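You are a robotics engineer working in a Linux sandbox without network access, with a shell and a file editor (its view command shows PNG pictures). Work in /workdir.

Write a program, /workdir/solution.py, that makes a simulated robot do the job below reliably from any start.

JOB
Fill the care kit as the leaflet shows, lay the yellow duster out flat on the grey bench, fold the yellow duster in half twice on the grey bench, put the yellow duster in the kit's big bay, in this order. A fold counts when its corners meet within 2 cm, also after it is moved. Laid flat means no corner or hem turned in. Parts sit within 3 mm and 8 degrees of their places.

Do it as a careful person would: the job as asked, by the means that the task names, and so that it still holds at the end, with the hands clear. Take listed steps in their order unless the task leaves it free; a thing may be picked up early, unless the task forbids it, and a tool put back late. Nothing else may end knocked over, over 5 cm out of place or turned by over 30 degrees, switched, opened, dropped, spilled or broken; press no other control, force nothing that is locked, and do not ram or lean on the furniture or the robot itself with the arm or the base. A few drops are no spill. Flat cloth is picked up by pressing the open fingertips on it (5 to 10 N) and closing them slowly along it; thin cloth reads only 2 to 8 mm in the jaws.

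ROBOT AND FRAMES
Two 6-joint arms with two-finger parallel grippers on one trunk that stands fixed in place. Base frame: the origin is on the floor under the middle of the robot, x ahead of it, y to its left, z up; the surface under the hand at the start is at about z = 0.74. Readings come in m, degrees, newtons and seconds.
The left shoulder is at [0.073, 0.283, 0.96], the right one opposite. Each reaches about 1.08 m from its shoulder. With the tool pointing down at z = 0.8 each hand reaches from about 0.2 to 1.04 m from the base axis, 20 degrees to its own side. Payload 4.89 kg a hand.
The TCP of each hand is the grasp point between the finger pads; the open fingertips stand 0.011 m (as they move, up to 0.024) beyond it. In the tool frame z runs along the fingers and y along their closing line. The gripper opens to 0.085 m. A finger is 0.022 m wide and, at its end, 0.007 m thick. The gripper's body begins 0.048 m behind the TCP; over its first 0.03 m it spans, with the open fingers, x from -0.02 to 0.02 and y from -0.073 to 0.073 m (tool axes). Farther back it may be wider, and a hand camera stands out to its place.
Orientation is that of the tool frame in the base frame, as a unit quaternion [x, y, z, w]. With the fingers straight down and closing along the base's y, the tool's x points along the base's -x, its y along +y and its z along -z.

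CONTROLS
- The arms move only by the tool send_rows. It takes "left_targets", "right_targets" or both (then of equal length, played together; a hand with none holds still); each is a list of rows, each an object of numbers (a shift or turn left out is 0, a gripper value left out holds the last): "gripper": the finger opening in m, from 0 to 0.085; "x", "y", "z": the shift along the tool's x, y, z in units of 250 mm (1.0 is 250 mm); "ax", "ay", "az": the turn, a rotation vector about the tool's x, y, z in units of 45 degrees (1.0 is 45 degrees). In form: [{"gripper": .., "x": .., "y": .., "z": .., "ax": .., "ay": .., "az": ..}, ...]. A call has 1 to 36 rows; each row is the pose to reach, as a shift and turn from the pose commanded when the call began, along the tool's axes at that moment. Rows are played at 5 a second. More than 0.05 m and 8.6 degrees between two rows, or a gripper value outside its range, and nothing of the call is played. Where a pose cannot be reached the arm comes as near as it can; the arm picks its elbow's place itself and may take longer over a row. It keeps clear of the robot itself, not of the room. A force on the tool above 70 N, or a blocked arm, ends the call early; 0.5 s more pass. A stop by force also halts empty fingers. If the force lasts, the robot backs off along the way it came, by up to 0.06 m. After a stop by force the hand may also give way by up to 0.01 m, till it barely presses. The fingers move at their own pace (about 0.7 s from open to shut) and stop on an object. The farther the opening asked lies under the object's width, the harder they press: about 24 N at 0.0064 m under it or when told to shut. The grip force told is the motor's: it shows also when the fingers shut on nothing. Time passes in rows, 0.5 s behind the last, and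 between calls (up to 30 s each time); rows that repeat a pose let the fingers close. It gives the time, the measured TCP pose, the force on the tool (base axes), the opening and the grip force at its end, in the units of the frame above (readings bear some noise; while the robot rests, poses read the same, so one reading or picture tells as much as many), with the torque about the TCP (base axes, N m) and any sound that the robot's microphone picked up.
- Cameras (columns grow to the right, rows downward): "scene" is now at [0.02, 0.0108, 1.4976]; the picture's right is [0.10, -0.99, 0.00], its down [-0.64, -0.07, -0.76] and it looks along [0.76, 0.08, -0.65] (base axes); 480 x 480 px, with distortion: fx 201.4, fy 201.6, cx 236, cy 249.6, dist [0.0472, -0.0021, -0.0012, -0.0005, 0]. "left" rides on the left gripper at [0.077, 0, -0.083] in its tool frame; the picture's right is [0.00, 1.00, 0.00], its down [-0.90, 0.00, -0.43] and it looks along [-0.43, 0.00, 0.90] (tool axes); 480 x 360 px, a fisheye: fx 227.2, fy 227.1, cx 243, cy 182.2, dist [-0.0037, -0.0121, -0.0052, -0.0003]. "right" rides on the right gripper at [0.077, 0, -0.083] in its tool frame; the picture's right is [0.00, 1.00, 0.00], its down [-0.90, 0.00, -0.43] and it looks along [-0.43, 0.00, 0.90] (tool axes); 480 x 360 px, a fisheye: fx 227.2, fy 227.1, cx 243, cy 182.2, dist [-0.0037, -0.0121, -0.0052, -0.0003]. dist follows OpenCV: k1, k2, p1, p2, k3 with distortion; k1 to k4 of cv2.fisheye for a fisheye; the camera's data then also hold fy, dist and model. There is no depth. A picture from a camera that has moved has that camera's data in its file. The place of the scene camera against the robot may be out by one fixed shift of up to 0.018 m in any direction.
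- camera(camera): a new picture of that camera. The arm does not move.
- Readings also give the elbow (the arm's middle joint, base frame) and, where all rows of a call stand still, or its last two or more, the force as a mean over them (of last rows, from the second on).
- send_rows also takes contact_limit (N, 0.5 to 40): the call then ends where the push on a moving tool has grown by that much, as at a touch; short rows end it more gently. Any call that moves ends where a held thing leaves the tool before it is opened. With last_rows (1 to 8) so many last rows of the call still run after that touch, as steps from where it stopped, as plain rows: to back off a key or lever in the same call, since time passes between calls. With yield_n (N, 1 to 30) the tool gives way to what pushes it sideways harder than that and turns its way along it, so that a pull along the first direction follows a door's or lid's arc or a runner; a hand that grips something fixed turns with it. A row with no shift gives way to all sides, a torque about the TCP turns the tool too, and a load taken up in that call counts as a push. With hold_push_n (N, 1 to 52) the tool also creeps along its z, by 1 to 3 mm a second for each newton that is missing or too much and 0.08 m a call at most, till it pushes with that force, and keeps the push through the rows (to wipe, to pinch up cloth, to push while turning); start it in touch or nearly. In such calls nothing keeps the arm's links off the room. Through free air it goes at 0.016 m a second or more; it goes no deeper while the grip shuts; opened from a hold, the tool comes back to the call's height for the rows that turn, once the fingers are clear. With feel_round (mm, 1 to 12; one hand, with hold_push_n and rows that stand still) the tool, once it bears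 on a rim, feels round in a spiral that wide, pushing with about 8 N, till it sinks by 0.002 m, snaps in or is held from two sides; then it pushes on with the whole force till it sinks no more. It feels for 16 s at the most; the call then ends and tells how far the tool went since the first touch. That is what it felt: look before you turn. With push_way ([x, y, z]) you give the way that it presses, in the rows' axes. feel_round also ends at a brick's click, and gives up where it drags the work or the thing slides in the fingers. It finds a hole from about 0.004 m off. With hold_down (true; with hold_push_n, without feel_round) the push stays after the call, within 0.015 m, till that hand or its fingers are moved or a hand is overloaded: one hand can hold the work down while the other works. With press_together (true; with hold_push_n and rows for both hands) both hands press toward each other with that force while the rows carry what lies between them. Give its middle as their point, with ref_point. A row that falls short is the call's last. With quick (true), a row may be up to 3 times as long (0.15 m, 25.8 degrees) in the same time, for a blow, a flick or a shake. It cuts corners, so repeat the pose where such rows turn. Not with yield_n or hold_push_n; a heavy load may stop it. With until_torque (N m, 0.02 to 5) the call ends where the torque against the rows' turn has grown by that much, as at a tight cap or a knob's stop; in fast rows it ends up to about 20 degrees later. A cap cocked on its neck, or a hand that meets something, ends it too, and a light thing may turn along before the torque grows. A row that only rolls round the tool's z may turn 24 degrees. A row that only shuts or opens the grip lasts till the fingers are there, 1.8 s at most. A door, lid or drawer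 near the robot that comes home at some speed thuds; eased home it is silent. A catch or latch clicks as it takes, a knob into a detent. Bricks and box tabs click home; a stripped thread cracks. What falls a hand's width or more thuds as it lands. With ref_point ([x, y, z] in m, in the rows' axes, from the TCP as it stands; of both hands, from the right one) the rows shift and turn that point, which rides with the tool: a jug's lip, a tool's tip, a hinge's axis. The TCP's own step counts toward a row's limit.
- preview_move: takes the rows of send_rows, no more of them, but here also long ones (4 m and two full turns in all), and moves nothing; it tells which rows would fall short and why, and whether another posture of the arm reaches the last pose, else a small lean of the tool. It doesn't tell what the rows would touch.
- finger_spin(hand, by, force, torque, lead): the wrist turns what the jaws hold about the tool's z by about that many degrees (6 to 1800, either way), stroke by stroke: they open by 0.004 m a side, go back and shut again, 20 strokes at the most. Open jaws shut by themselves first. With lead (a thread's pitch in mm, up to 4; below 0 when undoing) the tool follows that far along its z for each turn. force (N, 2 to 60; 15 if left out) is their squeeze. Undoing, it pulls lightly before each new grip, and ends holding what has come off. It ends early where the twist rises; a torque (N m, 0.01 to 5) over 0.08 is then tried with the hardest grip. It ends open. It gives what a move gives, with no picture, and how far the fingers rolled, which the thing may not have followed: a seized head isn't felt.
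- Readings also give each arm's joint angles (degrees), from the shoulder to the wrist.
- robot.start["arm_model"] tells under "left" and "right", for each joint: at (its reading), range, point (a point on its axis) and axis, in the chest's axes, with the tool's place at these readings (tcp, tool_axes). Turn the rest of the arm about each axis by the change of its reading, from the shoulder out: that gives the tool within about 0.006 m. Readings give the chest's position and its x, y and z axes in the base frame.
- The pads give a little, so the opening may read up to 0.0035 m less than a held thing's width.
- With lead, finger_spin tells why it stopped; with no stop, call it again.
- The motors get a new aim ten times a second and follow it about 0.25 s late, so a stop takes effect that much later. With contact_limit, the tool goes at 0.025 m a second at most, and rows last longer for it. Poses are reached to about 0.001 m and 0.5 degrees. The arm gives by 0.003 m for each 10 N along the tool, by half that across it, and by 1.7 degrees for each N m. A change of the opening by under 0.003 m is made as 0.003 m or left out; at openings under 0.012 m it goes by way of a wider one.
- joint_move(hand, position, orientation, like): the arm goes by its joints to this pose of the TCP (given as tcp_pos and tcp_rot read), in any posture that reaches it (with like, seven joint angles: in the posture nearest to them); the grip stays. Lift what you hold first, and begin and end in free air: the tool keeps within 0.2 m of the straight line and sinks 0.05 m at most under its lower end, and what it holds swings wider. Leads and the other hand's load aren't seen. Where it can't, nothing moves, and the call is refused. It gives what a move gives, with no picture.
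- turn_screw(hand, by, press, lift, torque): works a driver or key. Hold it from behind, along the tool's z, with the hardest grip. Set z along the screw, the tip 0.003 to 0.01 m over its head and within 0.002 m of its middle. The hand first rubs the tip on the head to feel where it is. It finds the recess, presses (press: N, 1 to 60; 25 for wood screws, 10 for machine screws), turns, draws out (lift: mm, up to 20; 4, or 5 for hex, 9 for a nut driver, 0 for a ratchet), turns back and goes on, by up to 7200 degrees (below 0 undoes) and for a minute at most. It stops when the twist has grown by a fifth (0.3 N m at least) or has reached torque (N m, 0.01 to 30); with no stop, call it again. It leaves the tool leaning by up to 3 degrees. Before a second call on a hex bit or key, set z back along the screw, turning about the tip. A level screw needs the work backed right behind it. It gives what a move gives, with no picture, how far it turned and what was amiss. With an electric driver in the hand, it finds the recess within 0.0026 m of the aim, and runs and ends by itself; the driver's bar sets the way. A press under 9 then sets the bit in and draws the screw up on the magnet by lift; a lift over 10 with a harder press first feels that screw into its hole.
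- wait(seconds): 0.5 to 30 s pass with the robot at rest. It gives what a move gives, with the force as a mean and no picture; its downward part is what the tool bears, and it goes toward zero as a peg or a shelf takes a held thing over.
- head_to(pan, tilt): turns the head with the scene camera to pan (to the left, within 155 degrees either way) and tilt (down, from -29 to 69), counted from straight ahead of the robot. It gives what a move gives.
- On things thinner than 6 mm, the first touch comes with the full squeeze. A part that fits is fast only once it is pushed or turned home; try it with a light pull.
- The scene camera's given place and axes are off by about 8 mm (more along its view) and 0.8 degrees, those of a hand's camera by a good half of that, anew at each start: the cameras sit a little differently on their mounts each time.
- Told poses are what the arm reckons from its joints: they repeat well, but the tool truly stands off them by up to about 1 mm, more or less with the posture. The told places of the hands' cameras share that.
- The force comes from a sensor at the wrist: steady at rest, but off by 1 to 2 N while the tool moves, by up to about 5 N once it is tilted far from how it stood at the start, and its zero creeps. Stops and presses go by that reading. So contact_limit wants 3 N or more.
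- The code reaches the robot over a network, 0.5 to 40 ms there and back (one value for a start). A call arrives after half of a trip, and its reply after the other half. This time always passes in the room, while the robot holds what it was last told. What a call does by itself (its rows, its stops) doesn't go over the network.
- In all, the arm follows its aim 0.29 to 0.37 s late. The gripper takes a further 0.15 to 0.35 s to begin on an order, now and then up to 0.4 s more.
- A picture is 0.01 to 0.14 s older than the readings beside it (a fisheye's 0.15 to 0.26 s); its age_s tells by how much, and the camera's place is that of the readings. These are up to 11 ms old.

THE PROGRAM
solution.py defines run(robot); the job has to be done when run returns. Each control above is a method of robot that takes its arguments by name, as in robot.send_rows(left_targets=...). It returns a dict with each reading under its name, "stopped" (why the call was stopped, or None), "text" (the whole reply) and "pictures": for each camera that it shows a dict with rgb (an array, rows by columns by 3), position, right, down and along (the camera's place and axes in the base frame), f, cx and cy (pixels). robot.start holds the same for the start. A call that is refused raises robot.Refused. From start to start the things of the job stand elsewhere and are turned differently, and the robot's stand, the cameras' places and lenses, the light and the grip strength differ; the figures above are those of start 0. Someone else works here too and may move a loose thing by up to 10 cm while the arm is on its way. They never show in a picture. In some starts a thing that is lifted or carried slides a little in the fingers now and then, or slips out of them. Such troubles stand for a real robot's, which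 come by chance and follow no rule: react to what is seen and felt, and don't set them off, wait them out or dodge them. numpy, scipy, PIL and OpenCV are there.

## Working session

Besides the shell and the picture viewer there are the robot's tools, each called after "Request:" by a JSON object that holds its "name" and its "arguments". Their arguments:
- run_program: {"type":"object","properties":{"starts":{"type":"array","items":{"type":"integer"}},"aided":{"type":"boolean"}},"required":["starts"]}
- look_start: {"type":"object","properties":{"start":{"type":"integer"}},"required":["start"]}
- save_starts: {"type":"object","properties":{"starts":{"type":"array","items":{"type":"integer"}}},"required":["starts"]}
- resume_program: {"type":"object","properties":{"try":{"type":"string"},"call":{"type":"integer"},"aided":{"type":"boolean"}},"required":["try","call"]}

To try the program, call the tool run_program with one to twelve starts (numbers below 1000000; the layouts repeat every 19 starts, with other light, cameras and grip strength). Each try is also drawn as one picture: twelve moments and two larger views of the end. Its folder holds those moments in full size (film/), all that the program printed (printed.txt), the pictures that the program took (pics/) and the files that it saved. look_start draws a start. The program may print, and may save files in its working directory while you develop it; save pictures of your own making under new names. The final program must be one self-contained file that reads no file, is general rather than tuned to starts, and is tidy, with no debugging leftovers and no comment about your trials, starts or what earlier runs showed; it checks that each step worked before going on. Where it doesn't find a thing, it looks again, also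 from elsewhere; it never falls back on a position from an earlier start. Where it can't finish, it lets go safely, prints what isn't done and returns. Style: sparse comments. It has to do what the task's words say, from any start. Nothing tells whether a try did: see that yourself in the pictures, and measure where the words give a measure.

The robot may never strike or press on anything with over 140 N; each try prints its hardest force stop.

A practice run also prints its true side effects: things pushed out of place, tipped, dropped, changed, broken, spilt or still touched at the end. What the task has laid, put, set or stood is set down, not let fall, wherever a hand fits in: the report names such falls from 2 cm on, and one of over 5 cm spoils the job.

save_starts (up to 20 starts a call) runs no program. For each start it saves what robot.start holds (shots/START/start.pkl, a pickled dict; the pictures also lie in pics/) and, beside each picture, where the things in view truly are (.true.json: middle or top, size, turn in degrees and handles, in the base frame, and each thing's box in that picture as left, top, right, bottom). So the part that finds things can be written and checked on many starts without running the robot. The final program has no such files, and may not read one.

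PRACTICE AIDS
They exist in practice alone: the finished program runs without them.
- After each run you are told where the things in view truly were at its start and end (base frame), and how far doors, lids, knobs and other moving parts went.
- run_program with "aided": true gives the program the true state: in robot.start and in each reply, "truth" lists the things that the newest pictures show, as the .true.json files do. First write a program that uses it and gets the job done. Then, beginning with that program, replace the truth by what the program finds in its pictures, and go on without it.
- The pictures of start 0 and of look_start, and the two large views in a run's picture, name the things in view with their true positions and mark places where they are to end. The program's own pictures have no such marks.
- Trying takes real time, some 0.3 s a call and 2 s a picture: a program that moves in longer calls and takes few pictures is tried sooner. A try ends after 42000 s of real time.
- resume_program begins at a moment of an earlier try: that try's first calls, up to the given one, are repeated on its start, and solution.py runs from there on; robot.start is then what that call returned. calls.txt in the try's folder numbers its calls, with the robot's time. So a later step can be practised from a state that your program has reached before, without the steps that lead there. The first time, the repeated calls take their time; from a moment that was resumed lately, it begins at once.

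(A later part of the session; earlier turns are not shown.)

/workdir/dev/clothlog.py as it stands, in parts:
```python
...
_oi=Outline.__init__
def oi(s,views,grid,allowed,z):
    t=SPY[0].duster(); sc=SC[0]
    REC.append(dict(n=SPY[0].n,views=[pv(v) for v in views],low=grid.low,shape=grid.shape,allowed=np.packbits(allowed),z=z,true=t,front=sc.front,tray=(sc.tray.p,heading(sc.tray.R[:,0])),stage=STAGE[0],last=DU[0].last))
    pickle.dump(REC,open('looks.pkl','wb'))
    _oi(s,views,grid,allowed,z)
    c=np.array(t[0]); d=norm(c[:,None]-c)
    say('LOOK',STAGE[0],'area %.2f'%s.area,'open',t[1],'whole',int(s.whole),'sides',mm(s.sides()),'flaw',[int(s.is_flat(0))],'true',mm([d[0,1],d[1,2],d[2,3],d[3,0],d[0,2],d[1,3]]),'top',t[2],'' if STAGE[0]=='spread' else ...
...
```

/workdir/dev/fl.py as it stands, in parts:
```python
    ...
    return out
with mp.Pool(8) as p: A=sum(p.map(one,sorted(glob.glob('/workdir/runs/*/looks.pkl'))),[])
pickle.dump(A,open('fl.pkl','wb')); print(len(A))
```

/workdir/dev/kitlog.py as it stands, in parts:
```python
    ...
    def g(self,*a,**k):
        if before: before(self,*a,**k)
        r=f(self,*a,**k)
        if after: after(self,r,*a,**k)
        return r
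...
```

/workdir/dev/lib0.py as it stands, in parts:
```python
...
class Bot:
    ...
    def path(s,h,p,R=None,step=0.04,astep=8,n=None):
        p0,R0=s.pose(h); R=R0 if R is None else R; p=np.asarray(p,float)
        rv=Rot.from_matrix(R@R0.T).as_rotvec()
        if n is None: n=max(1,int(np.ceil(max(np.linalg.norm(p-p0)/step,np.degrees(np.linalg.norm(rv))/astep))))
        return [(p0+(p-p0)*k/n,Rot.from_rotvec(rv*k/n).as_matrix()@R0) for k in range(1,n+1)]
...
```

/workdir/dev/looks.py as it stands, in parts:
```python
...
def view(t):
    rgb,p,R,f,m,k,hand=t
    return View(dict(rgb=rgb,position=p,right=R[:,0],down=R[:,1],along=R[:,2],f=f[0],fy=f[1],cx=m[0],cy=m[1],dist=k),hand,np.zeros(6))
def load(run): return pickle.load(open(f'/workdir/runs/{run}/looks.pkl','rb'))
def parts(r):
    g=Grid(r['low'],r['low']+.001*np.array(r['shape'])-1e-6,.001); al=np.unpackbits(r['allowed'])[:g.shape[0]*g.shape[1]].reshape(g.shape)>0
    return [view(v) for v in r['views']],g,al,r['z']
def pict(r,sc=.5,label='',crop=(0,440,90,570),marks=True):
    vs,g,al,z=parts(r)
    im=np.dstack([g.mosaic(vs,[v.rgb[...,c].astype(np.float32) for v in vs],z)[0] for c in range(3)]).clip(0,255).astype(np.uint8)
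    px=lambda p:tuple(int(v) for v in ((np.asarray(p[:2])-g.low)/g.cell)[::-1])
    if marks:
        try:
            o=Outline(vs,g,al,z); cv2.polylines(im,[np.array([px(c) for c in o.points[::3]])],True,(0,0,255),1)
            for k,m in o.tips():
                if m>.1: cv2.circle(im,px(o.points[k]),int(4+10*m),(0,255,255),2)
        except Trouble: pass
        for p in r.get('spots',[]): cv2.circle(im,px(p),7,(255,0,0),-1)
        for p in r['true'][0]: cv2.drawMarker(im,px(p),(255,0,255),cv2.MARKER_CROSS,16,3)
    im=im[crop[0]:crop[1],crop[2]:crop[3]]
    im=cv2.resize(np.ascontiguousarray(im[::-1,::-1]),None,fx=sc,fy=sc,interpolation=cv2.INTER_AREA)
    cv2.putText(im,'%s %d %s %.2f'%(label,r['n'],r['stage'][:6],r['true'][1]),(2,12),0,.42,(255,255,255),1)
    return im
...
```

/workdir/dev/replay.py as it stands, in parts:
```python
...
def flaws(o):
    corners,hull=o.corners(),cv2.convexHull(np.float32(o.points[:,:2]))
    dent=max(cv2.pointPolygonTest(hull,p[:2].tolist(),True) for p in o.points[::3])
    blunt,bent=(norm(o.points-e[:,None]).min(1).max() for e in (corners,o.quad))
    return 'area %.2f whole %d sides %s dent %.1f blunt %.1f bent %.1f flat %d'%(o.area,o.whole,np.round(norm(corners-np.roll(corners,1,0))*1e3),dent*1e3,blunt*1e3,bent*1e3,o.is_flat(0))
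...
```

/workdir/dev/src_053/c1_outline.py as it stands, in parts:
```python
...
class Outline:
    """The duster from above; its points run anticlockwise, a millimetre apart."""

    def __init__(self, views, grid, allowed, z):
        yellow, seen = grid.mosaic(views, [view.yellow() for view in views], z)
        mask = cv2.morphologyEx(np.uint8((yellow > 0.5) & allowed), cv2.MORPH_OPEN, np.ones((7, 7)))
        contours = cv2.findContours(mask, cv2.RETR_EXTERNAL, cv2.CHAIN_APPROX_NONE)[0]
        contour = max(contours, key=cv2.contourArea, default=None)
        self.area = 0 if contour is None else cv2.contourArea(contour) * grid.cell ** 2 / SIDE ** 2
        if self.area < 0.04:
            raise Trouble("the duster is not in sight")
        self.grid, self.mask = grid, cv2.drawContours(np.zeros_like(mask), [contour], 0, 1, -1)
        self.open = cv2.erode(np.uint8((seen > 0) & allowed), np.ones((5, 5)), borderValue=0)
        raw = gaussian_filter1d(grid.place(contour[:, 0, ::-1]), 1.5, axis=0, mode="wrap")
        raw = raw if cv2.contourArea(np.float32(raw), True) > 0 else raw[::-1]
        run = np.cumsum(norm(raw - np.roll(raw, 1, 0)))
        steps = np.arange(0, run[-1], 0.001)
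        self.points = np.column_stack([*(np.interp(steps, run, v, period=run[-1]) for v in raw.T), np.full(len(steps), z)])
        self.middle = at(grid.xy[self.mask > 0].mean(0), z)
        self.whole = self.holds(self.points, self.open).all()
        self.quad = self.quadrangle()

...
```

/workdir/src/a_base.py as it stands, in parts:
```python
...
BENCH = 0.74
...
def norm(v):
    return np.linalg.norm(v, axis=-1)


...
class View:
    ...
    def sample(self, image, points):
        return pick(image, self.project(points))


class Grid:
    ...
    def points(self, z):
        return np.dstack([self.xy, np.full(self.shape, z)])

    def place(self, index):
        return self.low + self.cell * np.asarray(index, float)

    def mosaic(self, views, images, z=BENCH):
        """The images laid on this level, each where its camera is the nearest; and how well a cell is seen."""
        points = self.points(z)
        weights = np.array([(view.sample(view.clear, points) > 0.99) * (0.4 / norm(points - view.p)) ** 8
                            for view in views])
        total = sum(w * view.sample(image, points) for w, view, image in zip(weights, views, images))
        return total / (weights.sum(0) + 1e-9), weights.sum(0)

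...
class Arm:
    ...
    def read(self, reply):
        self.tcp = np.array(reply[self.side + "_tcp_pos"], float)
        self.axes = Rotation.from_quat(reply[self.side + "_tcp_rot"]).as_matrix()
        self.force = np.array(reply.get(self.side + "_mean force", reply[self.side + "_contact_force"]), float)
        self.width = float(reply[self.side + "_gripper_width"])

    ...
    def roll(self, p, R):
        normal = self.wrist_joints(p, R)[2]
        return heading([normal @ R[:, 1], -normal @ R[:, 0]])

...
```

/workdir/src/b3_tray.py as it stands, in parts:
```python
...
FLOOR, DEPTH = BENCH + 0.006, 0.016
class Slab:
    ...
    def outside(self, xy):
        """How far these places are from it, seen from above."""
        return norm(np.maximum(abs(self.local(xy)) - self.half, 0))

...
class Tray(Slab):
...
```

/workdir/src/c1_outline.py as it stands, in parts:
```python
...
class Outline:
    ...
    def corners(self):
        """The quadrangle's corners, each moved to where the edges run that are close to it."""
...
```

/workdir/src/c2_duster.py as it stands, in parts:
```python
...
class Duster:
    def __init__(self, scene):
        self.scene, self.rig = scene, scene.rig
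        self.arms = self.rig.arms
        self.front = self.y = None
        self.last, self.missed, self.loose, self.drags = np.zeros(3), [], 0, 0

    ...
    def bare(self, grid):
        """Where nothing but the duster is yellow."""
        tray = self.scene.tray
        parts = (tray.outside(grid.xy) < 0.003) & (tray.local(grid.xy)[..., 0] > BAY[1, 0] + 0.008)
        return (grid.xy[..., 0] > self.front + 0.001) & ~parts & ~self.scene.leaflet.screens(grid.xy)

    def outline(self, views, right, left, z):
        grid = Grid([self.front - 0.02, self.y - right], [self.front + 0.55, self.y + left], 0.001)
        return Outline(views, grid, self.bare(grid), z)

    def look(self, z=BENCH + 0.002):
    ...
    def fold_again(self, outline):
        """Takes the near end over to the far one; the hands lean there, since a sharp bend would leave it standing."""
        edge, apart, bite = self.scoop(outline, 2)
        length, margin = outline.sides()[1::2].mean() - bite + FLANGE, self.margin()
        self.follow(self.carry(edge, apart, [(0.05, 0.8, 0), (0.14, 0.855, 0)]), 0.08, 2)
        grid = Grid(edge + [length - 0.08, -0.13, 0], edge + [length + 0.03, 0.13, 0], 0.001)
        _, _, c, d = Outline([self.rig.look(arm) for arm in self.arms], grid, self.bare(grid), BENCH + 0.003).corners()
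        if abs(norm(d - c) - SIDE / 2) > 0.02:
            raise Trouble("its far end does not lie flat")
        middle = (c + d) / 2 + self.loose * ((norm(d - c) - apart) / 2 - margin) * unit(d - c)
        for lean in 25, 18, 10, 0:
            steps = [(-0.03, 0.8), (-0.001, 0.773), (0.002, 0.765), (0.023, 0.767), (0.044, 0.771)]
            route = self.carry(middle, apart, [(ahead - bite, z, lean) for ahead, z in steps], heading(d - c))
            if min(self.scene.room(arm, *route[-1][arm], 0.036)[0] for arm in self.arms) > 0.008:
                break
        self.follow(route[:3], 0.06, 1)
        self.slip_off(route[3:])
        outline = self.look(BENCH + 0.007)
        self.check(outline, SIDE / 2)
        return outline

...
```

View /workdir/dev/a.png

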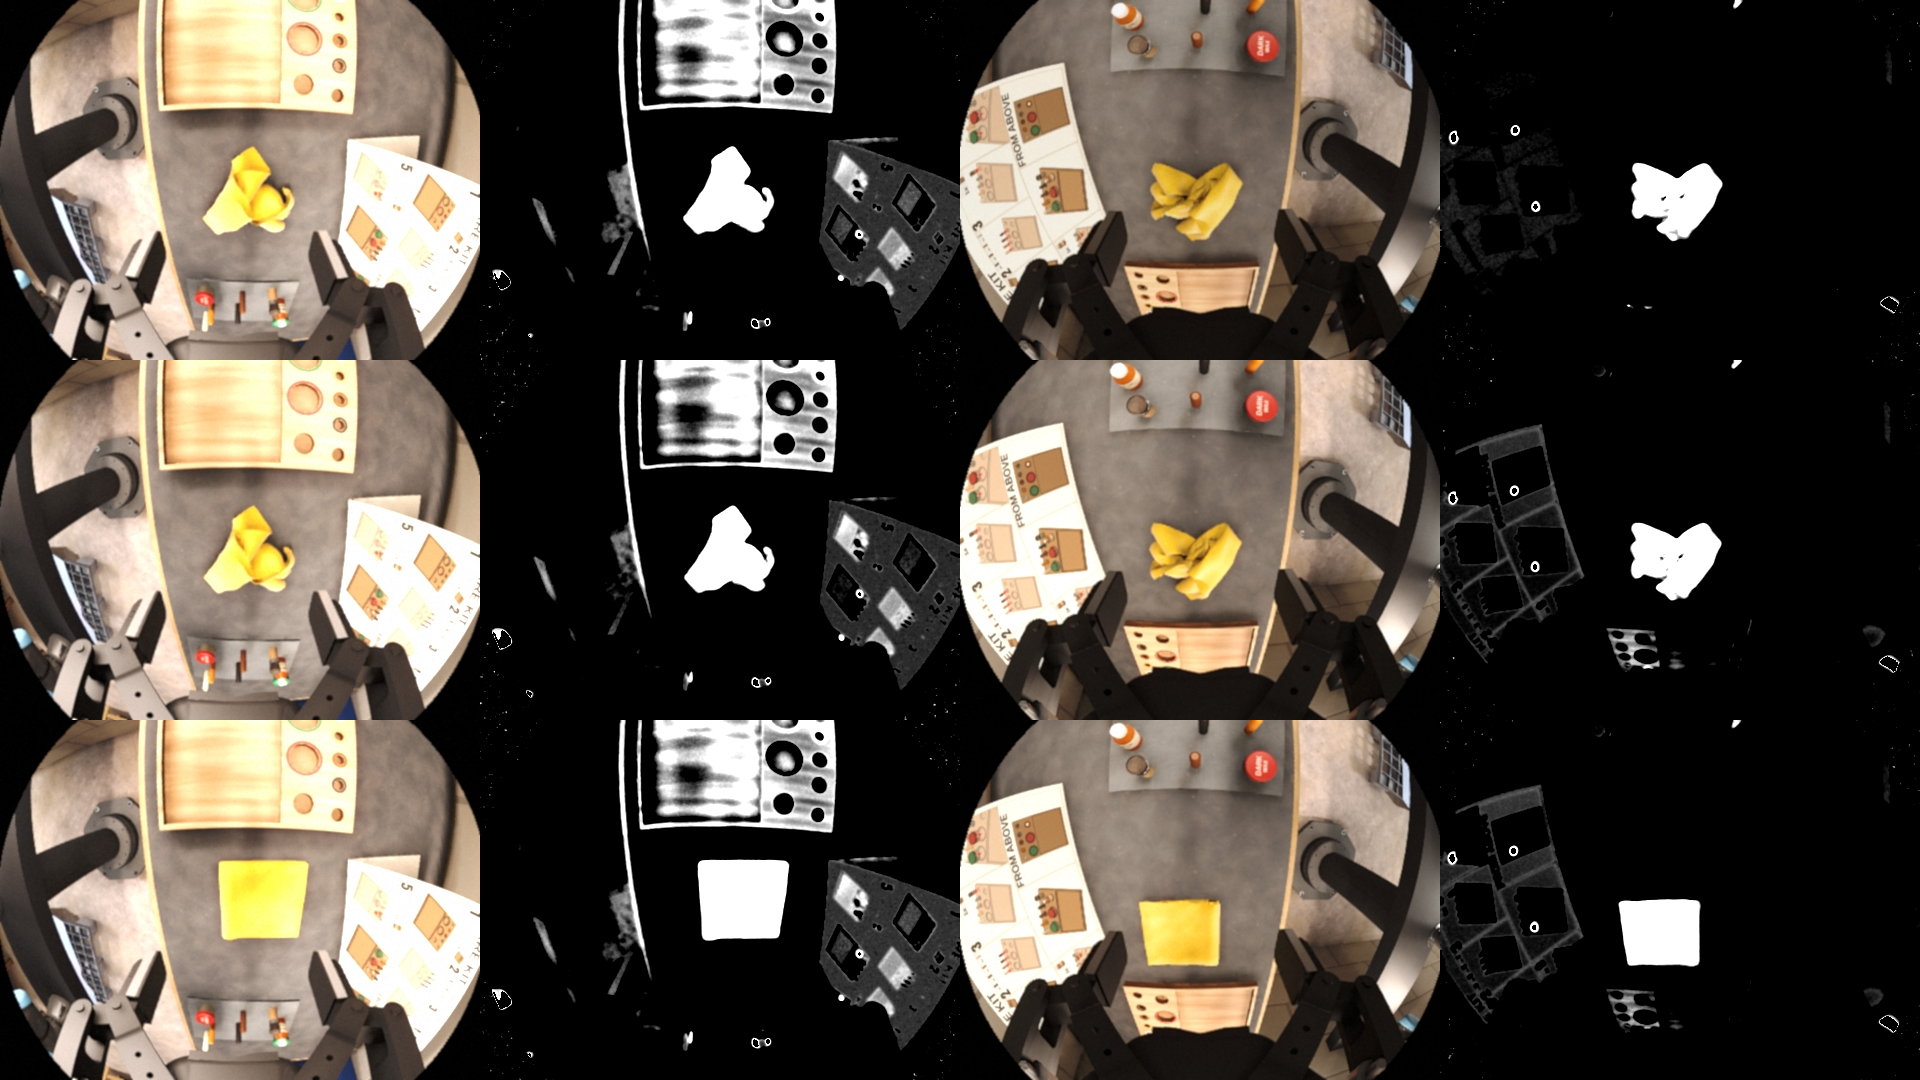

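```bash
cd /workdir/dev && ls ../runs/*/looks.pkl | sed 's/.*runs\///; s/\/looks.pkl//' | awk -F_ '{a[$2]=$0} END{for(k in a) printf "%s ", a[k]}'; cat > t12.py <<'E'
from looks import *
import os
last={}
for f in sorted(glob.glob('/workdir/runs/*/looks.pkl')):
    r=f.split('/')[-2]; s=r.split('start')[1]
    if s not in last or os.path.getsize(f)>os.path.getsize(f'/workdir/runs/{last[s]}/looks.pkl'): last[s]=r
for s,run in sorted(last.items(),key=lambda x:int(x[0])):
    try: R=load(run)
    except Exception as e: print(run,e); continue
    W=[];D=[];cl=[]
    for r in R:
        if 'tray' not in r or r['stage']!='spread': continue
        try: vs,g,al,z=parts(r)
        except Exception: continue
        tray=Tray(*r['tray'])
        c=np.array(r['true'][0])
        if (tray.outside(c)<0.02).any(): continue
        xy=np.stack(np.meshgrid(np.linspace(-.13,.03,30),np.linspace(-.09,.09,30)),-1).reshape(-1,2)
        P=np.array([tray.place(q,FLOOR) for q in xy])
        try: o=Outline(vs,g,al&(tray.outside(g.xy)>0.01),z)
        except Trouble: continue
        m=cv2.erode(o.mask,np.ones((41,41)))>0; Q=g.points(z)[m][::23]
        for v in vs:
            t=cv2.GaussianBlur(v.tint,(0,0),.7); rgb=cv2.GaussianBlur(np.float32(v.rgb),(0,0),.7)
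            for L,X in (W,P),(D,Q):
                if L is D and r['true'][1]<.5: continue
                ok=v.sample(v.clear,X)>.99
                L.append(np.column_stack([v.sample(t,X),v.sample(rgb,X)])[ok])
    if not W or not D: continue
    W=np.vstack(W);D=np.vstack(D)
    out=run
    for n,A in ('wood',W),('dust',D):
        k=A[:,3]>245
        q=(50,99.5) if n=='wood' else (.5,50)
        out+=' | %s clip %.2f'%(n,k.mean())
        if (~k).sum()>50: out+=' un y%s r%s'%(np.percentile(A[~k,2],q).round(2),np.percentile(A[~k,1],(1,50,99)).round(2))
        if k.sum()>50: out+=' cl y%s'%(np.percentile(A[k,2],q).round(2))
    print(out.replace('0.','.'))
E
python3 t12.py
```

```text
087_start204 080_start109 056_start51 056_start42 053_start15 087_start205 056_start52 058_start34 053_start25 053_start16 035_start0 087_start206 056_start44 036_start35 036_start26 056_start17 087_start207 053_start36 053_start2 087_start208 080_start100 056_start46 036_start37 053_start19 053_start3 087_start209 080_start110 080_start101 056_start56 056_start47 080_start111 080_start102 056_start48 056_start39 053_start5 080_start103 056_start49 053_start6 084_start104 053_start7 035_start10 087_start200 080_start105 035_start8 087_start210 087_start201 080_start106 053_start12 087_start211 087_start202 083_start107 056_start40 087_start203 080_start108 036_start41 035_start0 | wood clip .82 un y[.16 .24] r[-.04  .08  .15] cl y[.14 .22] | dust clip .78 un y[.3  .57] r[-.07  .01  .09] cl y[.27 .56]
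053_start2 | wood clip .15 un y[.18 .28] r[.03 .12 .17] cl y[.16 .22] | dust clip .30 un y[.46 .87] r[-.01  .08  .14] cl y[.34 .64]
035_start5 | wood clip .76 un y[.18 .25] r[-.04  .09  .17] cl y[.17 .23] | dust clip .89 un y[.16 .46] r[-.05  .    .17] cl y[.11 .52]
053_start6 | wood clip .68 un y[.2  .27] r[.07 .14 .17] cl y[.18 .25] | dust clip .95 un y[.43 .81] r[.01 .1  .17] cl y[.24 .6 ]
035_start7 | wood clip .66 un y[.18 .26] r[.08 .13 .17] cl y[.17 .26] | dust clip .81 un y[.46 .73] r[-.    .08  .15] cl y[.38 .68]
035_start8 | wood clip .27 un y[.2  .28] r[.04 .12 .17] cl y[.16 .25] | dust clip .45 un y[.45 .83] r[-.01  .08  .14] cl y[.38 .71]
035_start10 | wood clip .25 un y[.22 .31] r[.08 .14 .19] cl y[.21 .25] | dust clip .38 un y[.53 .94] r[.04 .1  .16] cl y[.49 .7 ]
035_start12 | wood clip .80 un y[.17 .24] r[-.02  .1   .16] cl y[.15 .21] | dust clip .95 un y[.42 .8 ] r[.02 .09 .18] cl y[.24 .58]
035_start15 | wood clip .80 un y[.19 .27] r[-.02  .07  .18] cl y[.21 .26] | dust clip .84 un y[.29 .59] r[-.03  .05  .2 ] cl y[.28 .64]
056_start17 | wood clip .33 un y[.18 .26] r[.02 .12 .16] cl y[.18 .24] | dust clip .83 un y[.32 .71] r[-.06  .03  .18] cl y[.31 .78]
053_start19 | wood clip .65 un y[.19 .28] r[.   .12 .17] cl y[.17 .22] | dust clip .50 un y[.32 .75] r[-.05  .06  .11] cl y[.35 .66]
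053_start25 | wood clip .33 un y[.18 .28] r[.05 .13 .17] cl y[.15 .2 ] | dust clip .41 un y[.39 .79] r[-.02  .07  .16] cl y[.29 .72]
036_start34 | wood clip .15 un y[.17 .25] r[-.05  .08  .16] cl y[.11 .17] | dust clip .17 un y[.25 .74] r[-.07  .06  .15] cl y[.21 .56]
036_start35 | wood clip .45 un y[.2 .3] r[.06 .13 .17] cl y[.19 .25] | dust clip .50 un y[.4  .84] r[.01 .06 .16] cl y[.27 .96]
053_start36 | wood clip .19 un y[.19 .28] r[.07 .14 .17] cl y[.17 .22] | dust clip .49 un y[.47 .82] r[-.01  .07  .14] cl y[.4  .73]
036_start37 | wood clip .32 un y[.17 .25] r[-.04  .11  .16] cl y[.14 .19] | dust clip .30 un y[.25 .74] r[-.09  .05  .12] cl y[.23 .6 ]
056_start39 | wood clip .27 un y[.17 .26] r[-.02  .09  .17] cl y[.15 .2 ] | dust clip .00 un y[.24 .62] r[-.07  .04  .14]
056_start40 | wood clip .15 un y[.2  .28] r[.04 .13 .17] cl y[.17 .21] | dust clip .32 un y[.49 .91] r[.01 .09 .17] cl y[.36 .71]
036_start41 | wood clip 1.00 cl y[.17 .25] | dust clip 1.00 cl y[.27 .58]
056_start42 | wood clip .66 un y[.2 .3] r[.04 .13 .17] cl y[.16 .22] | dust clip .80 un y[.43 .84] r[-.02  .05  .11] cl y[.36 .67]
056_start44 | wood clip .82 un y[.15 .25] r[.04 .11 .15] cl y[.14 .22] | dust clip .98 un y[.7  1.19] r[.08 .14 .2 ] cl y[.19 .69]
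056_start46 | wood clip .11 un y[.18 .27] r[-.    .12  .16] cl y[.18 .21] | dust clip .18 un y[.35 .85] r[-.06  .06  .15] cl y[.37 .91]
056_start47 | wood clip .48 un y[.21 .27] r[.09 .14 .18] cl y[.19 .25] | dust clip .62 un y[.53 .81] r[.03 .1  .17] cl y[.27 .58]
056_start48 | wood clip .67 un y[.22 .32] r[.06 .14 .18] cl y[.17 .24] | dust clip .84 un y[.56 1.13] r[.03 .11 .17] cl y[.36 .74]
056_start49 | wood clip .54 un y[.2  .31] r[.07 .13 .17] cl y[.17 .22] | dust clip .81 un y[.5  .91] r[.02 .07 .15] cl y[.37 .74]
056_start51 | wood clip .80 un y[.24 .3 ] r[.12 .15 .18] cl y[.21 .28] | dust clip .98 un y[.65 1.26] r[.1  .16 .22] cl y[.43 .95]
056_start52 | wood clip .45 un y[.24 .3 ] r[.14 .17 .2 ] cl y[.19 .26] | dust clip .52 un y[.66 1.13] r[.1  .16 .18] cl y[.34 .72]
056_start56 | wood clip .47 un y[.19 .26] r[.04 .12 .16] cl y[.15 .21] | dust clip .70 un y[.47 .94] r[-.01  .09  .15] cl y[.28 .73]
080_start100 | wood clip .20 un y[.21 .29] r[.01 .13 .17] cl y[.16 .2 ] | dust clip .44 un y[.57 1.11] r[.02 .12 .16] cl y[.38 .78]
060_start101 | wood clip .35 un y[.17 .25] r[.04 .11 .17] cl y[.15 .21] | dust clip .34 un y[.29 .73] r[-.03  .06  .16] cl y[.31 .64]
080_start102 | wood clip .35 un y[.2 .3] r[.06 .12 .16] cl y[.18 .25] | dust clip .63 un y[.4  .75] r[-.02  .07  .16] cl y[.32 .69]
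080_start103 | wood clip .06 un y[.21 .3 ] r[.04 .15 .19] cl y[.16 .2 ] | dust clip .16 un y[.45 1.05] r[-.    .12  .17] cl y[.38 .7 ]
080_start104 | wood clip .20 un y[.16 .25] r[.04 .11 .16] cl y[.12 .17] | dust clip .22 un y[.26 .72] r[-.07  .05  .16] cl y[.23 .5 ]
060_start105 | wood clip .38 un y[.16 .26] r[.04 .1  .15] cl y[.14 .24] | dust clip .71 un y[.54 1.07] r[.05 .11 .34] cl y[.29 .71]
080_start106 | wood clip .78 un y[.19 .28] r[.1  .14 .17] cl y[.15 .22] | dust clip .98 un y[.57 1.11] r[.06 .15 .21] cl y[.23 .63]
060_start107 | wood clip .72 un y[.19 .27] r[.02 .1  .17] cl y[.17 .23] | dust clip .68 un y[.41 .84] r[-.01  .08  .18] cl y[.32 .66]
060_start108 | wood clip .22 un y[.19 .27] r[-.    .13  .16] cl y[.15 .23] | dust clip .34 un y[.27 .81] r[-.08  .05  .15] cl y[.33 .74]
080_start109 | wood clip .44 un y[.18 .25] r[-.01  .13  .18] cl y[.18 .23] | dust clip .75 un y[.21 .52] r[-.05  .02  .19] cl y[.21 .76]
080_start110 | wood clip .00 un y[.21 .29] r[.03 .13 .19] | dust clip .01 un y[.45 .99] r[.   .12 .18] cl y[.6  .74]
060_start111 | wood clip .07 un y[.24 .32] r[.1  .16 .19] cl y[.21 .25] | dust clip .64 un y[.49 .89] r[.01 .09 .17] cl y[.45 .81]
087_start200 | wood clip .62 un y[.21 .32] r[.08 .15 .19] cl y[.2  .24] | dust clip .76 un y[.4  .97] r[.05 .1  .18] cl y[.3  .63]
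087_start201 | wood clip .58 un y[.2 .3] r[.07 .13 .17] cl y[.17 .24] | dust clip .95 un y[.62 1.24] r[.08 .1  .14] cl y[.39 .74]
087_start202 | wood clip .61 un y[.21 .31] r[.06 .13 .18] cl y[.19 .26] | dust clip .74 un y[.38 1.  ] r[.02 .12 .19] cl y[.38 .81]
087_start203 | wood clip .43 un y[.23 .3 ] r[.09 .14 .17] cl y[.18 .26] | dust clip .49 un y[.6  1.01] r[.02 .1  .15] cl y[.28 .66]
087_start204 | wood clip .21 un y[.15 .27] r[-.04  .09  .17] cl y[.16 .22] | dust clip .48 un y[.59 1.  ] r[.03 .11 .18] cl y[.22 .55]
087_start205 | wood clip .56 un y[.19 .26] r[.06 .13 .17] cl y[.17 .24] | dust clip .63 un y[.55 .99] r[.02 .11 .16] cl y[.22 .72]
087_start206 | wood clip .02 un y[.18 .28] r[.04 .12 .17] cl y[.15 .2 ] | dust clip .16 un y[.4  .71] r[-.04  .04  .13] cl y[.4  .67]
087_start207 | wood clip .79 un y[.19 .26] r[.09 .13 .16] cl y[.17 .27] | dust clip .90 un y[.49 .86] r[-.01  .08  .14] cl y[.09 .63]
087_start208 | wood clip .76 un y[.22 .28] r[.08 .14 .19] cl y[.18 .24] | dust clip .51 un y[.42 .87] r[.03 .11 .2 ] cl y[.3  .65]
087_start209 | wood clip .56 un y[.17 .26] r[-.    .09  .17] cl y[.16 .22] | dust clip .75 un y[.37 .75] r[-.03  .06  .11] cl y[.33 .65]
087_start210 | wood clip .66 un y[.15 .23] r[-.02  .04  .14] cl y[.14 .22] | dust clip .59 un y[.29 .53] r[-.03  .04  .09] cl y[.19 .53]
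087_start211 | wood clip .54 un y[.18 .27] r[.06 .12 .16] cl y[.15 .21] | dust clip .77 un y[.51 .9 ] r[.05 .09 .15] cl y[.28 .68]
```

```bash
cd /workdir/dev && sed -i 's/^    out=run$/    ALL.append((run,W[::3],D[::5])); out=run/; s/^last={}/last={}; ALL=[]/; s/^    print(out.*/    pass/' t12.py && echo "pickle.dump(ALL,open('wd.pkl','wb'))" >> t12.py && python3 t12.py && cat > t13.py <<'E'
import pickle,numpy as np,cv2
A=pickle.load(open('wd.pkl','rb'))
W=np.vstack([a[1] for a in A]);D=np.vstack([a[2] for a in A])
ims=[]
for name,f in ('unclipped',lambda X:X[:,3]<245),('R clipped',lambda X:(X[:,3]>=245)&(X[:,4]<245)),('RG clipped',lambda X:(X[:,3]>=245)&(X[:,4]>=245)):
    im=np.zeros((160,120,3))
    for c,X in (0,W),(1,D):
        X=X[f(X)]; h=np.histogram2d(X[:,2],X[:,1],(160,120),((-.1,.7),(-.25,.35)))[0]; im[...,c]=np.log1p(h)/6
    im=cv2.resize((im.clip(0,1)*255).astype(np.uint8)[::-1],None,fx=4,fy=4,interpolation=cv2.INTER_NEAREST)
    for y in np.arange(0,.7,.1): cv2.line(im,(0,int((.7-y)*800)),(480,int((.7-y)*800)),(60,60,120)); cv2.putText(im,'%.1f'%y,(0,int((.7-y)*800)),0,.4,(255,255,255))
    for r in np.arange(-.2,.35,.1): cv2.line(im,(int((r+.25)*800),0),(int((r+.25)*800),640),(60,60,120)); cv2.putText(im,'%.1f'%r,(int((r+.25)*800),635),0,.4,(255,255,255))
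    cv2.line(im,(int((-.16+.25)*800),640),(int((.24+.25)*800),0),(255,255,255))
    cv2.putText(im,name,(30,14),0,.5,(255,255,255)); ims.append(im)
cv2.imwrite('a.png',np.hstack(ims)[...,::-1])
E
python3 t13.py
```

```text
(no output)
```

View /workdir/dev/a.png

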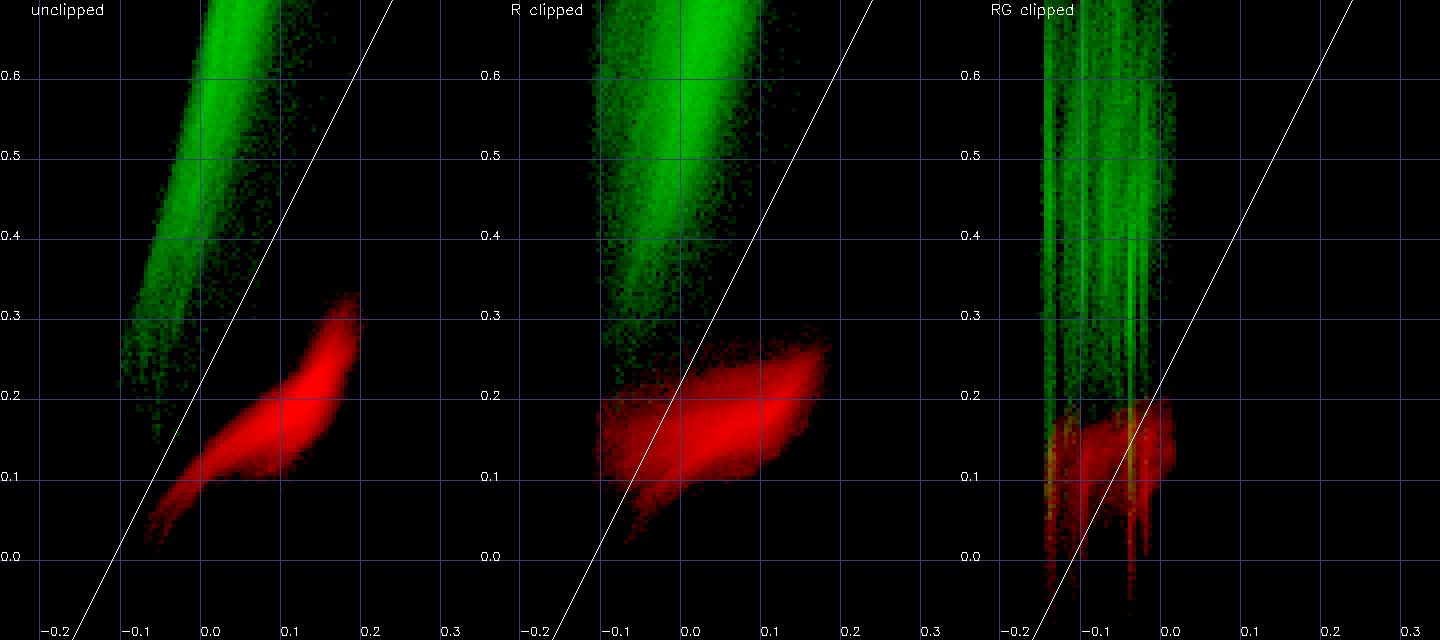

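```bash
cd /workdir && python3 - <<'E'
import re
p='src/c1_outline.py'; s=open(p).read()
s=s.replace('''    def __init__(self, views, grid, allowed, z):
        yellow, seen = grid.mosaic(views, [view.yellow() for view in views], z)
        mask = cv2.morphologyEx(np.uint8((yellow > 0.5) & allowed), cv2.MORPH_OPEN, np.ones((7, 7)))
''','''    def __init__(self, views, grid, allowed, z, tray):
        yellow, seen = grid.mosaic(views, [view.yellow() for view in views], z)
        depth, _ = grid.mosaic(views, [view.tint[..., 2] for view in views], z)
        glaring_wood = (tray.outside(grid.xy) < 0.008) & (depth < 0.26)
        mask = cv2.morphologyEx(np.uint8((yellow > 0.5) & allowed & ~glaring_wood), cv2.MORPH_OPEN, np.ones((7, 7)))
''')
open(p,'w').write(s)
p='src/c2_duster.py'; s=open(p).read()
s=s.replace("return Outline(views, grid, self.bare(grid), z)","return Outline(views, grid, self.bare(grid), z, self.scene.tray)")
s=s.replace('''        _, _, c, d = Outline([self.rig.look(arm) for arm in self.arms], grid, self.bare(grid), BENCH + 0.003).corners()
''','''        views = [self.rig.look(arm) for arm in self.arms]
        _, _, c, d = Outline(views, grid, self.bare(grid), BENCH + 0.003, self.scene.tray).corners()
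''')
open(p,'w').write(s)
p='dev/clothlog.py'; s=open(p).read()
s=s.replace('def oi(s,views,grid,allowed,z):','def oi(s,views,grid,allowed,z,tray):').replace('_oi(s,views,grid,allowed,z)','_oi(s,views,grid,allowed,z,tray)')
open(p,'w').write(s)
p='dev/looks.py'; s=open(p).read()
s=s.replace("Outline(vs,g,al,z)","Outline(vs,g,al,z,Tray(*r['tray']))")
s=s.replace("def pict(","def outl(r): return Outline(*parts(r),Tray(*r['tray']))\ndef pict(")
open(p,'w').write(s)
E
cd dev && cat > t14.py <<'E'
from looks import *
from replay import flaws
for run in sys.argv[1:]:
    print(run)
    for k,r in enumerate(load(run)):
        if r['stage']!='spread': continue
        c=np.array(r['true'][0]); print(k,r['n'],flaws(outl(r)),'| true',r['true'][1],np.round(norm(c-np.roll(c,1,0))*1e3),np.round(c[:,2]*1e3-740),r['true'][2])
E
python3 t14.py 087_start206 087_start210 087_start207 087_start205; python3 looks.py 087 7 .55 206:0_13 210:0_13
```

```text
087_start206
0 24 area 0.17 whole 1 sides [137. 125. 145.  94.] dent 15.9 blunt 8.0 bent 33.8 flat 0 | true 0.19 [ 94. 103. 167.  50.] [ 1.  9. 30.  1.] 0.817
1 40 area 0.68 whole 1 sides [149. 320. 285. 329.] dent 14.1 blunt 7.4 bent 9.7 flat 0 | true 0.66 [312. 278. 304. 111.] [1. 2. 3. 2.] 0.768
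2 56 area 0.95 whole 1 sides [314. 313. 297. 313.] dent 22.5 blunt 8.0 bent 9.2 flat 0 | true 0.93 [303. 294. 310. 314.] [1. 1. 1. 1.] 0.765
3 72 area 1.01 whole 1 sides [320. 317. 299. 310.] dent 5.0 blunt 5.7 bent 8.3 flat 0 | true 1.0 [302. 307. 315. 313.] [8. 1. 1. 1.] 0.758
4 88 area 0.96 whole 1 sides [294. 316. 308. 317.] dent 14.3 blunt 9.3 bent 7.9 flat 0 | true 0.93 [309. 270. 313. 310.] [1. 1. 1. 1.] 0.757
5 104 area 0.91 whole 1 sides [286. 300. 317. 307.] dent 19.2 blunt 7.4 bent 7.8 flat 0 | true 0.89 [292. 279. 314. 288.] [1. 1. 1. 1.] 0.76
6 120 area 0.99 whole 1 sides [303. 320. 311. 307.] dent 24.3 blunt 4.7 bent 10.1 flat 0 | true 0.97 [317. 307. 313. 291.] [2. 1. 1. 1.] 0.756
7 136 area 0.98 whole 1 sides [322. 315. 287. 318.] dent 13.2 blunt 6.6 bent 7.0 flat 0 | true 0.94 [258. 313. 314. 310.] [1. 1. 1. 1.] 0.758
8 152 area 0.92 whole 1 sides [319. 284. 315. 285.] dent 6.2 blunt 4.4 bent 7.1 flat 0 | true 0.9 [254. 312. 269. 311.] [1. 1. 1. 1.] 0.756
9 168 area 0.98 whole 1 sides [321. 315. 286. 323.] dent 8.7 blunt 5.8 bent 6.9 flat 0 | true 0.96 [313. 311. 263. 313.] [1. 1. 1. 1.] 0.756
10 184 area 0.98 whole 1 sides [310. 317. 322. 290.] dent 17.4 blunt 5.0 bent 10.9 flat 0 | true 0.95 [313. 315. 271. 308.] [1. 1. 1. 1.] 0.762
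11 200 area 0.97 whole 1 sides [287. 314. 317. 320.] dent 9.8 blunt 5.8 bent 5.5 flat 0 | true 0.94 [314. 312. 269. 312.] [1. 2. 1. 1.] 0.756
12 216 area 0.97 whole 1 sides [281. 318. 318. 309.] dent 6.7 blunt 4.7 bent 8.1 flat 0 | true 0.95 [307. 283. 316. 314.] [2. 1. 1. 1.] 0.763
13 232 area 1.00 whole 1 sides [318. 315. 317. 315.] dent 18.1 blunt 6.0 bent 8.1 flat 0 | true 0.96 [313. 308. 314. 306.] [1. 1. 1. 1.] 0.757
087_start210
0 24 area 0.21 whole 1 sides [138. 190. 164.  99.] dent 34.0 blunt 12.2 bent 24.8 flat 0 | true 0.21 [103. 100. 154. 112.] [ 8.  6. 52.  1.] 0.801
1 36 area 0.23 whole 1 sides [143. 197. 169. 102.] dent 32.2 blunt 16.2 bent 24.2 flat 0 | true 0.22 [116. 100. 144. 112.] [ 9.  1. 37.  1.] 0.797
2 48 area 0.23 whole 1 sides [161. 218. 170.  92.] dent 41.1 blunt 17.1 bent 37.3 flat 0 | true 0.24 [121. 106. 151. 119.] [ 6.  1. 36.  1.] 0.795
3 62 area 0.31 whole 1 sides [439. 235. 194. 101.] dent 45.3 blunt 113.2 bent 113.2 flat 0 | true 0.33 [165. 106. 240.  61.] [1. 1. 9. 1.] 0.786
4 78 area 0.37 whole 1 sides [188. 347.  68. 327.] dent 44.8 blunt 106.5 bent 106.5 flat 0 | true 0.37 [252. 204. 237. 205.] [1. 1. 1. 1.] 0.787
5 94 area 0.42 whole 1 sides [ 96. 217. 226. 387.] dent 38.1 blunt 63.2 bent 63.2 flat 0 | true 0.41 [208. 226. 310. 136.] [1. 7. 1. 1.] 0.781
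6 106 area 0.43 whole 1 sides [ 35. 289. 239. 368.] dent 39.7 blunt 56.2 bent 56.2 flat 0 | true 0.42 [216. 216. 301. 151.] [1. 4. 1. 1.] 0.778
7 122 area 0.95 whole 0 sides [283. 316. 301. 298.] dent 11.0 blunt 10.7 bent 23.9 flat 0 | true 0.96 [314. 288. 279. 286.] [ 1. 15. 19.  9.] 0.76
8 138 area 1.01 whole 1 sides [310. 304. 315. 315.] dent 3.2 blunt 11.6 bent 24.4 flat 0 | true 0.99 [314. 289. 287. 311.] [ 1. 17.  3.  9.] 0.757
9 154 area 1.01 whole 1 sides [318. 307. 304. 317.] dent 4.3 blunt 13.1 bent 24.3 flat 0 | true 0.99 [313. 292. 290. 312.] [ 1. 19.  5.  8.] 0.759
10 170 area 1.02 whole 1 sides [319. 313. 312. 311.] dent 4.2 blunt 12.5 bent 21.8 flat 0 | true 1.0 [315. 303. 299. 310.] [ 1. 23.  5.  9.] 0.763
11 186 area 1.02 whole 1 sides [311. 316. 316. 310.] dent 3.9 blunt 9.5 bent 16.7 flat 0 | true 0.99 [312. 301. 296. 312.] [ 1. 23.  3.  9.] 0.763
12 202 area 1.02 whole 1 sides [313. 307. 318. 317.] dent 3.6 blunt 11.5 bent 22.1 flat 0 | true 0.99 [315. 301. 297. 314.] [ 1. 23.  2.  8.] 0.763
13 218 area 1.02 whole 1 sides [319. 311. 306. 317.] dent 4.1 blunt 9.6 bent 19.2 flat 0 | true 0.98 [314. 298. 299. 312.] [ 1. 23.  4.  8.] 0.763
087_start207
0 24 area 0.20 whole 1 sides [148. 199. 166.  71.] dent 30.0 blunt 13.6 bent 23.5 flat 0 | true 0.21 [ 95. 111. 166.  90.] [14.  1. 44.  1.] 0.806
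1 37 area 0.20 whole 1 sides [144. 197. 166.  73.] dent 30.1 blunt 12.3 bent 25.2 flat 0 | true 0.21 [ 95. 111. 166.  90.] [14.  1. 44.  1.] 0.806
2 50 area 0.20 whole 1 sides [142. 197. 165.  74.] dent 30.3 blunt 11.6 bent 25.6 flat 0 | true 0.21 [ 95. 111. 166.  90.] [14.  1. 44.  1.] 0.806
3 70 area 0.37 whole 0 sides [358. 200. 308.  96.] dent 18.7 blunt 69.1 bent 69.1 flat 0 | true 0.4 [221. 192. 136. 280.] [1. 1. 1. 4.] 0.787
4 86 area 0.50 whole 0 sides [ 86. 303. 282. 249.] dent 19.2 blunt 8.1 bent 19.5 flat 0 | true 0.49 [233. 286. 263.  94.] [ 1.  1.  6. 28.] 0.771
5 102 area 0.58 whole 1 sides [297. 123. 334. 292.] dent 22.2 blunt 22.2 bent 9.6 flat 0 | true 0.58 [285. 285. 283. 143.] [ 1.  2.  1. 14.] 0.772
6 118 area 1.00 whole 1 sides [319. 310. 301. 308.] dent 5.7 blunt 5.7 bent 7.3 flat 0 | true 0.97 [306. 310. 302. 301.] [1. 2. 8. 3.] 0.755
7 134 area 1.02 whole 0 sides [311. 315. 315. 313.] dent 7.5 blunt 6.0 bent 10.9 flat 0 | true 0.99 [311. 314. 299. 313.] [1. 2. 1. 3.] 0.751
8 150 area 0.99 whole 1 sides [300. 313. 323. 317.] dent 19.5 blunt 8.1 bent 9.0 flat 0 | true 0.96 [300. 316. 307. 304.] [1. 1. 4. 1.] 0.763
9 166 area 1.00 whole 1 sides [295. 318. 320. 314.] dent 8.2 blunt 5.5 bent 7.4 flat 0 | true 0.97 [283. 313. 315. 315.] [1. 1. 4. 3.] 0.754
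10 182 area 1.01 whole 1 sides [314. 315. 318. 316.] dent 14.4 blunt 5.1 bent 7.7 flat 0 | true 0.98 [309. 312. 307. 316.] [1. 1. 1. 4.] 0.758
11 198 area 1.03 whole 1 sides [319. 314. 318. 316.] dent 3.8 blunt 4.9 bent 7.3 flat 1 | true 1.0 [313. 311. 313. 312.] [1. 2. 1. 3.] 0.748
087_start205
0 24 area 0.18 whole 1 sides [ 62. 148. 166. 158.] dent 29.0 blunt 13.6 bent 28.3 flat 0 | true 0.2 [ 74.  86. 132.  98.] [ 1.  1. 63.  1.] 0.807
1 40 area 0.74 whole 0 sides [222. 238. 317. 263.] dent 10.9 blunt 9.4 bent 32.0 flat 0 | true 0.73 [210. 177. 289. 182.] [ 3.  2. 10.  2.] 0.761
2 56 area 0.70 whole 1 sides [220. 320. 226. 305.] dent 24.5 blunt 11.5 bent 17.8 flat 0 | true 0.68 [315. 225. 302. 125.] [ 3. 18.  1.  1.] 0.762
3 72 area 1.00 whole 1 sides [314. 318. 311. 313.] dent 18.0 blunt 5.4 bent 13.2 flat 0 | true 0.99 [311. 301. 312. 313.] [ 3. 18.  1.  1.] 0.758
4 88 area 1.03 whole 1 sides [309. 316. 321. 315.] dent 4.6 blunt 8.4 bent 15.8 flat 0 | true 1.0 [318. 300. 307. 313.] [3. 2. 1. 1.] 0.749
5 104 area 1.03 whole 1 sides [318. 313. 317. 318.] dent 3.0 blunt 9.3 bent 13.3 flat 0 | true 1.0 [317. 305. 306. 314.] [ 2. 13.  1.  1.] 0.753
6 120 area 1.04 whole 1 sides [319. 315. 319. 319.] dent 3.2 blunt 9.5 bent 11.5 flat 0 | true 1.0 [314. 304. 310. 317.] [ 2. 12.  1.  1.] 0.752
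7 136 area 1.03 whole 1 sides [320. 317. 314. 318.] dent 3.5 blunt 6.3 bent 6.8 flat 1 | true 0.99 [316. 306. 314. 316.] [ 2. 11.  1.  1.] 0.751
```

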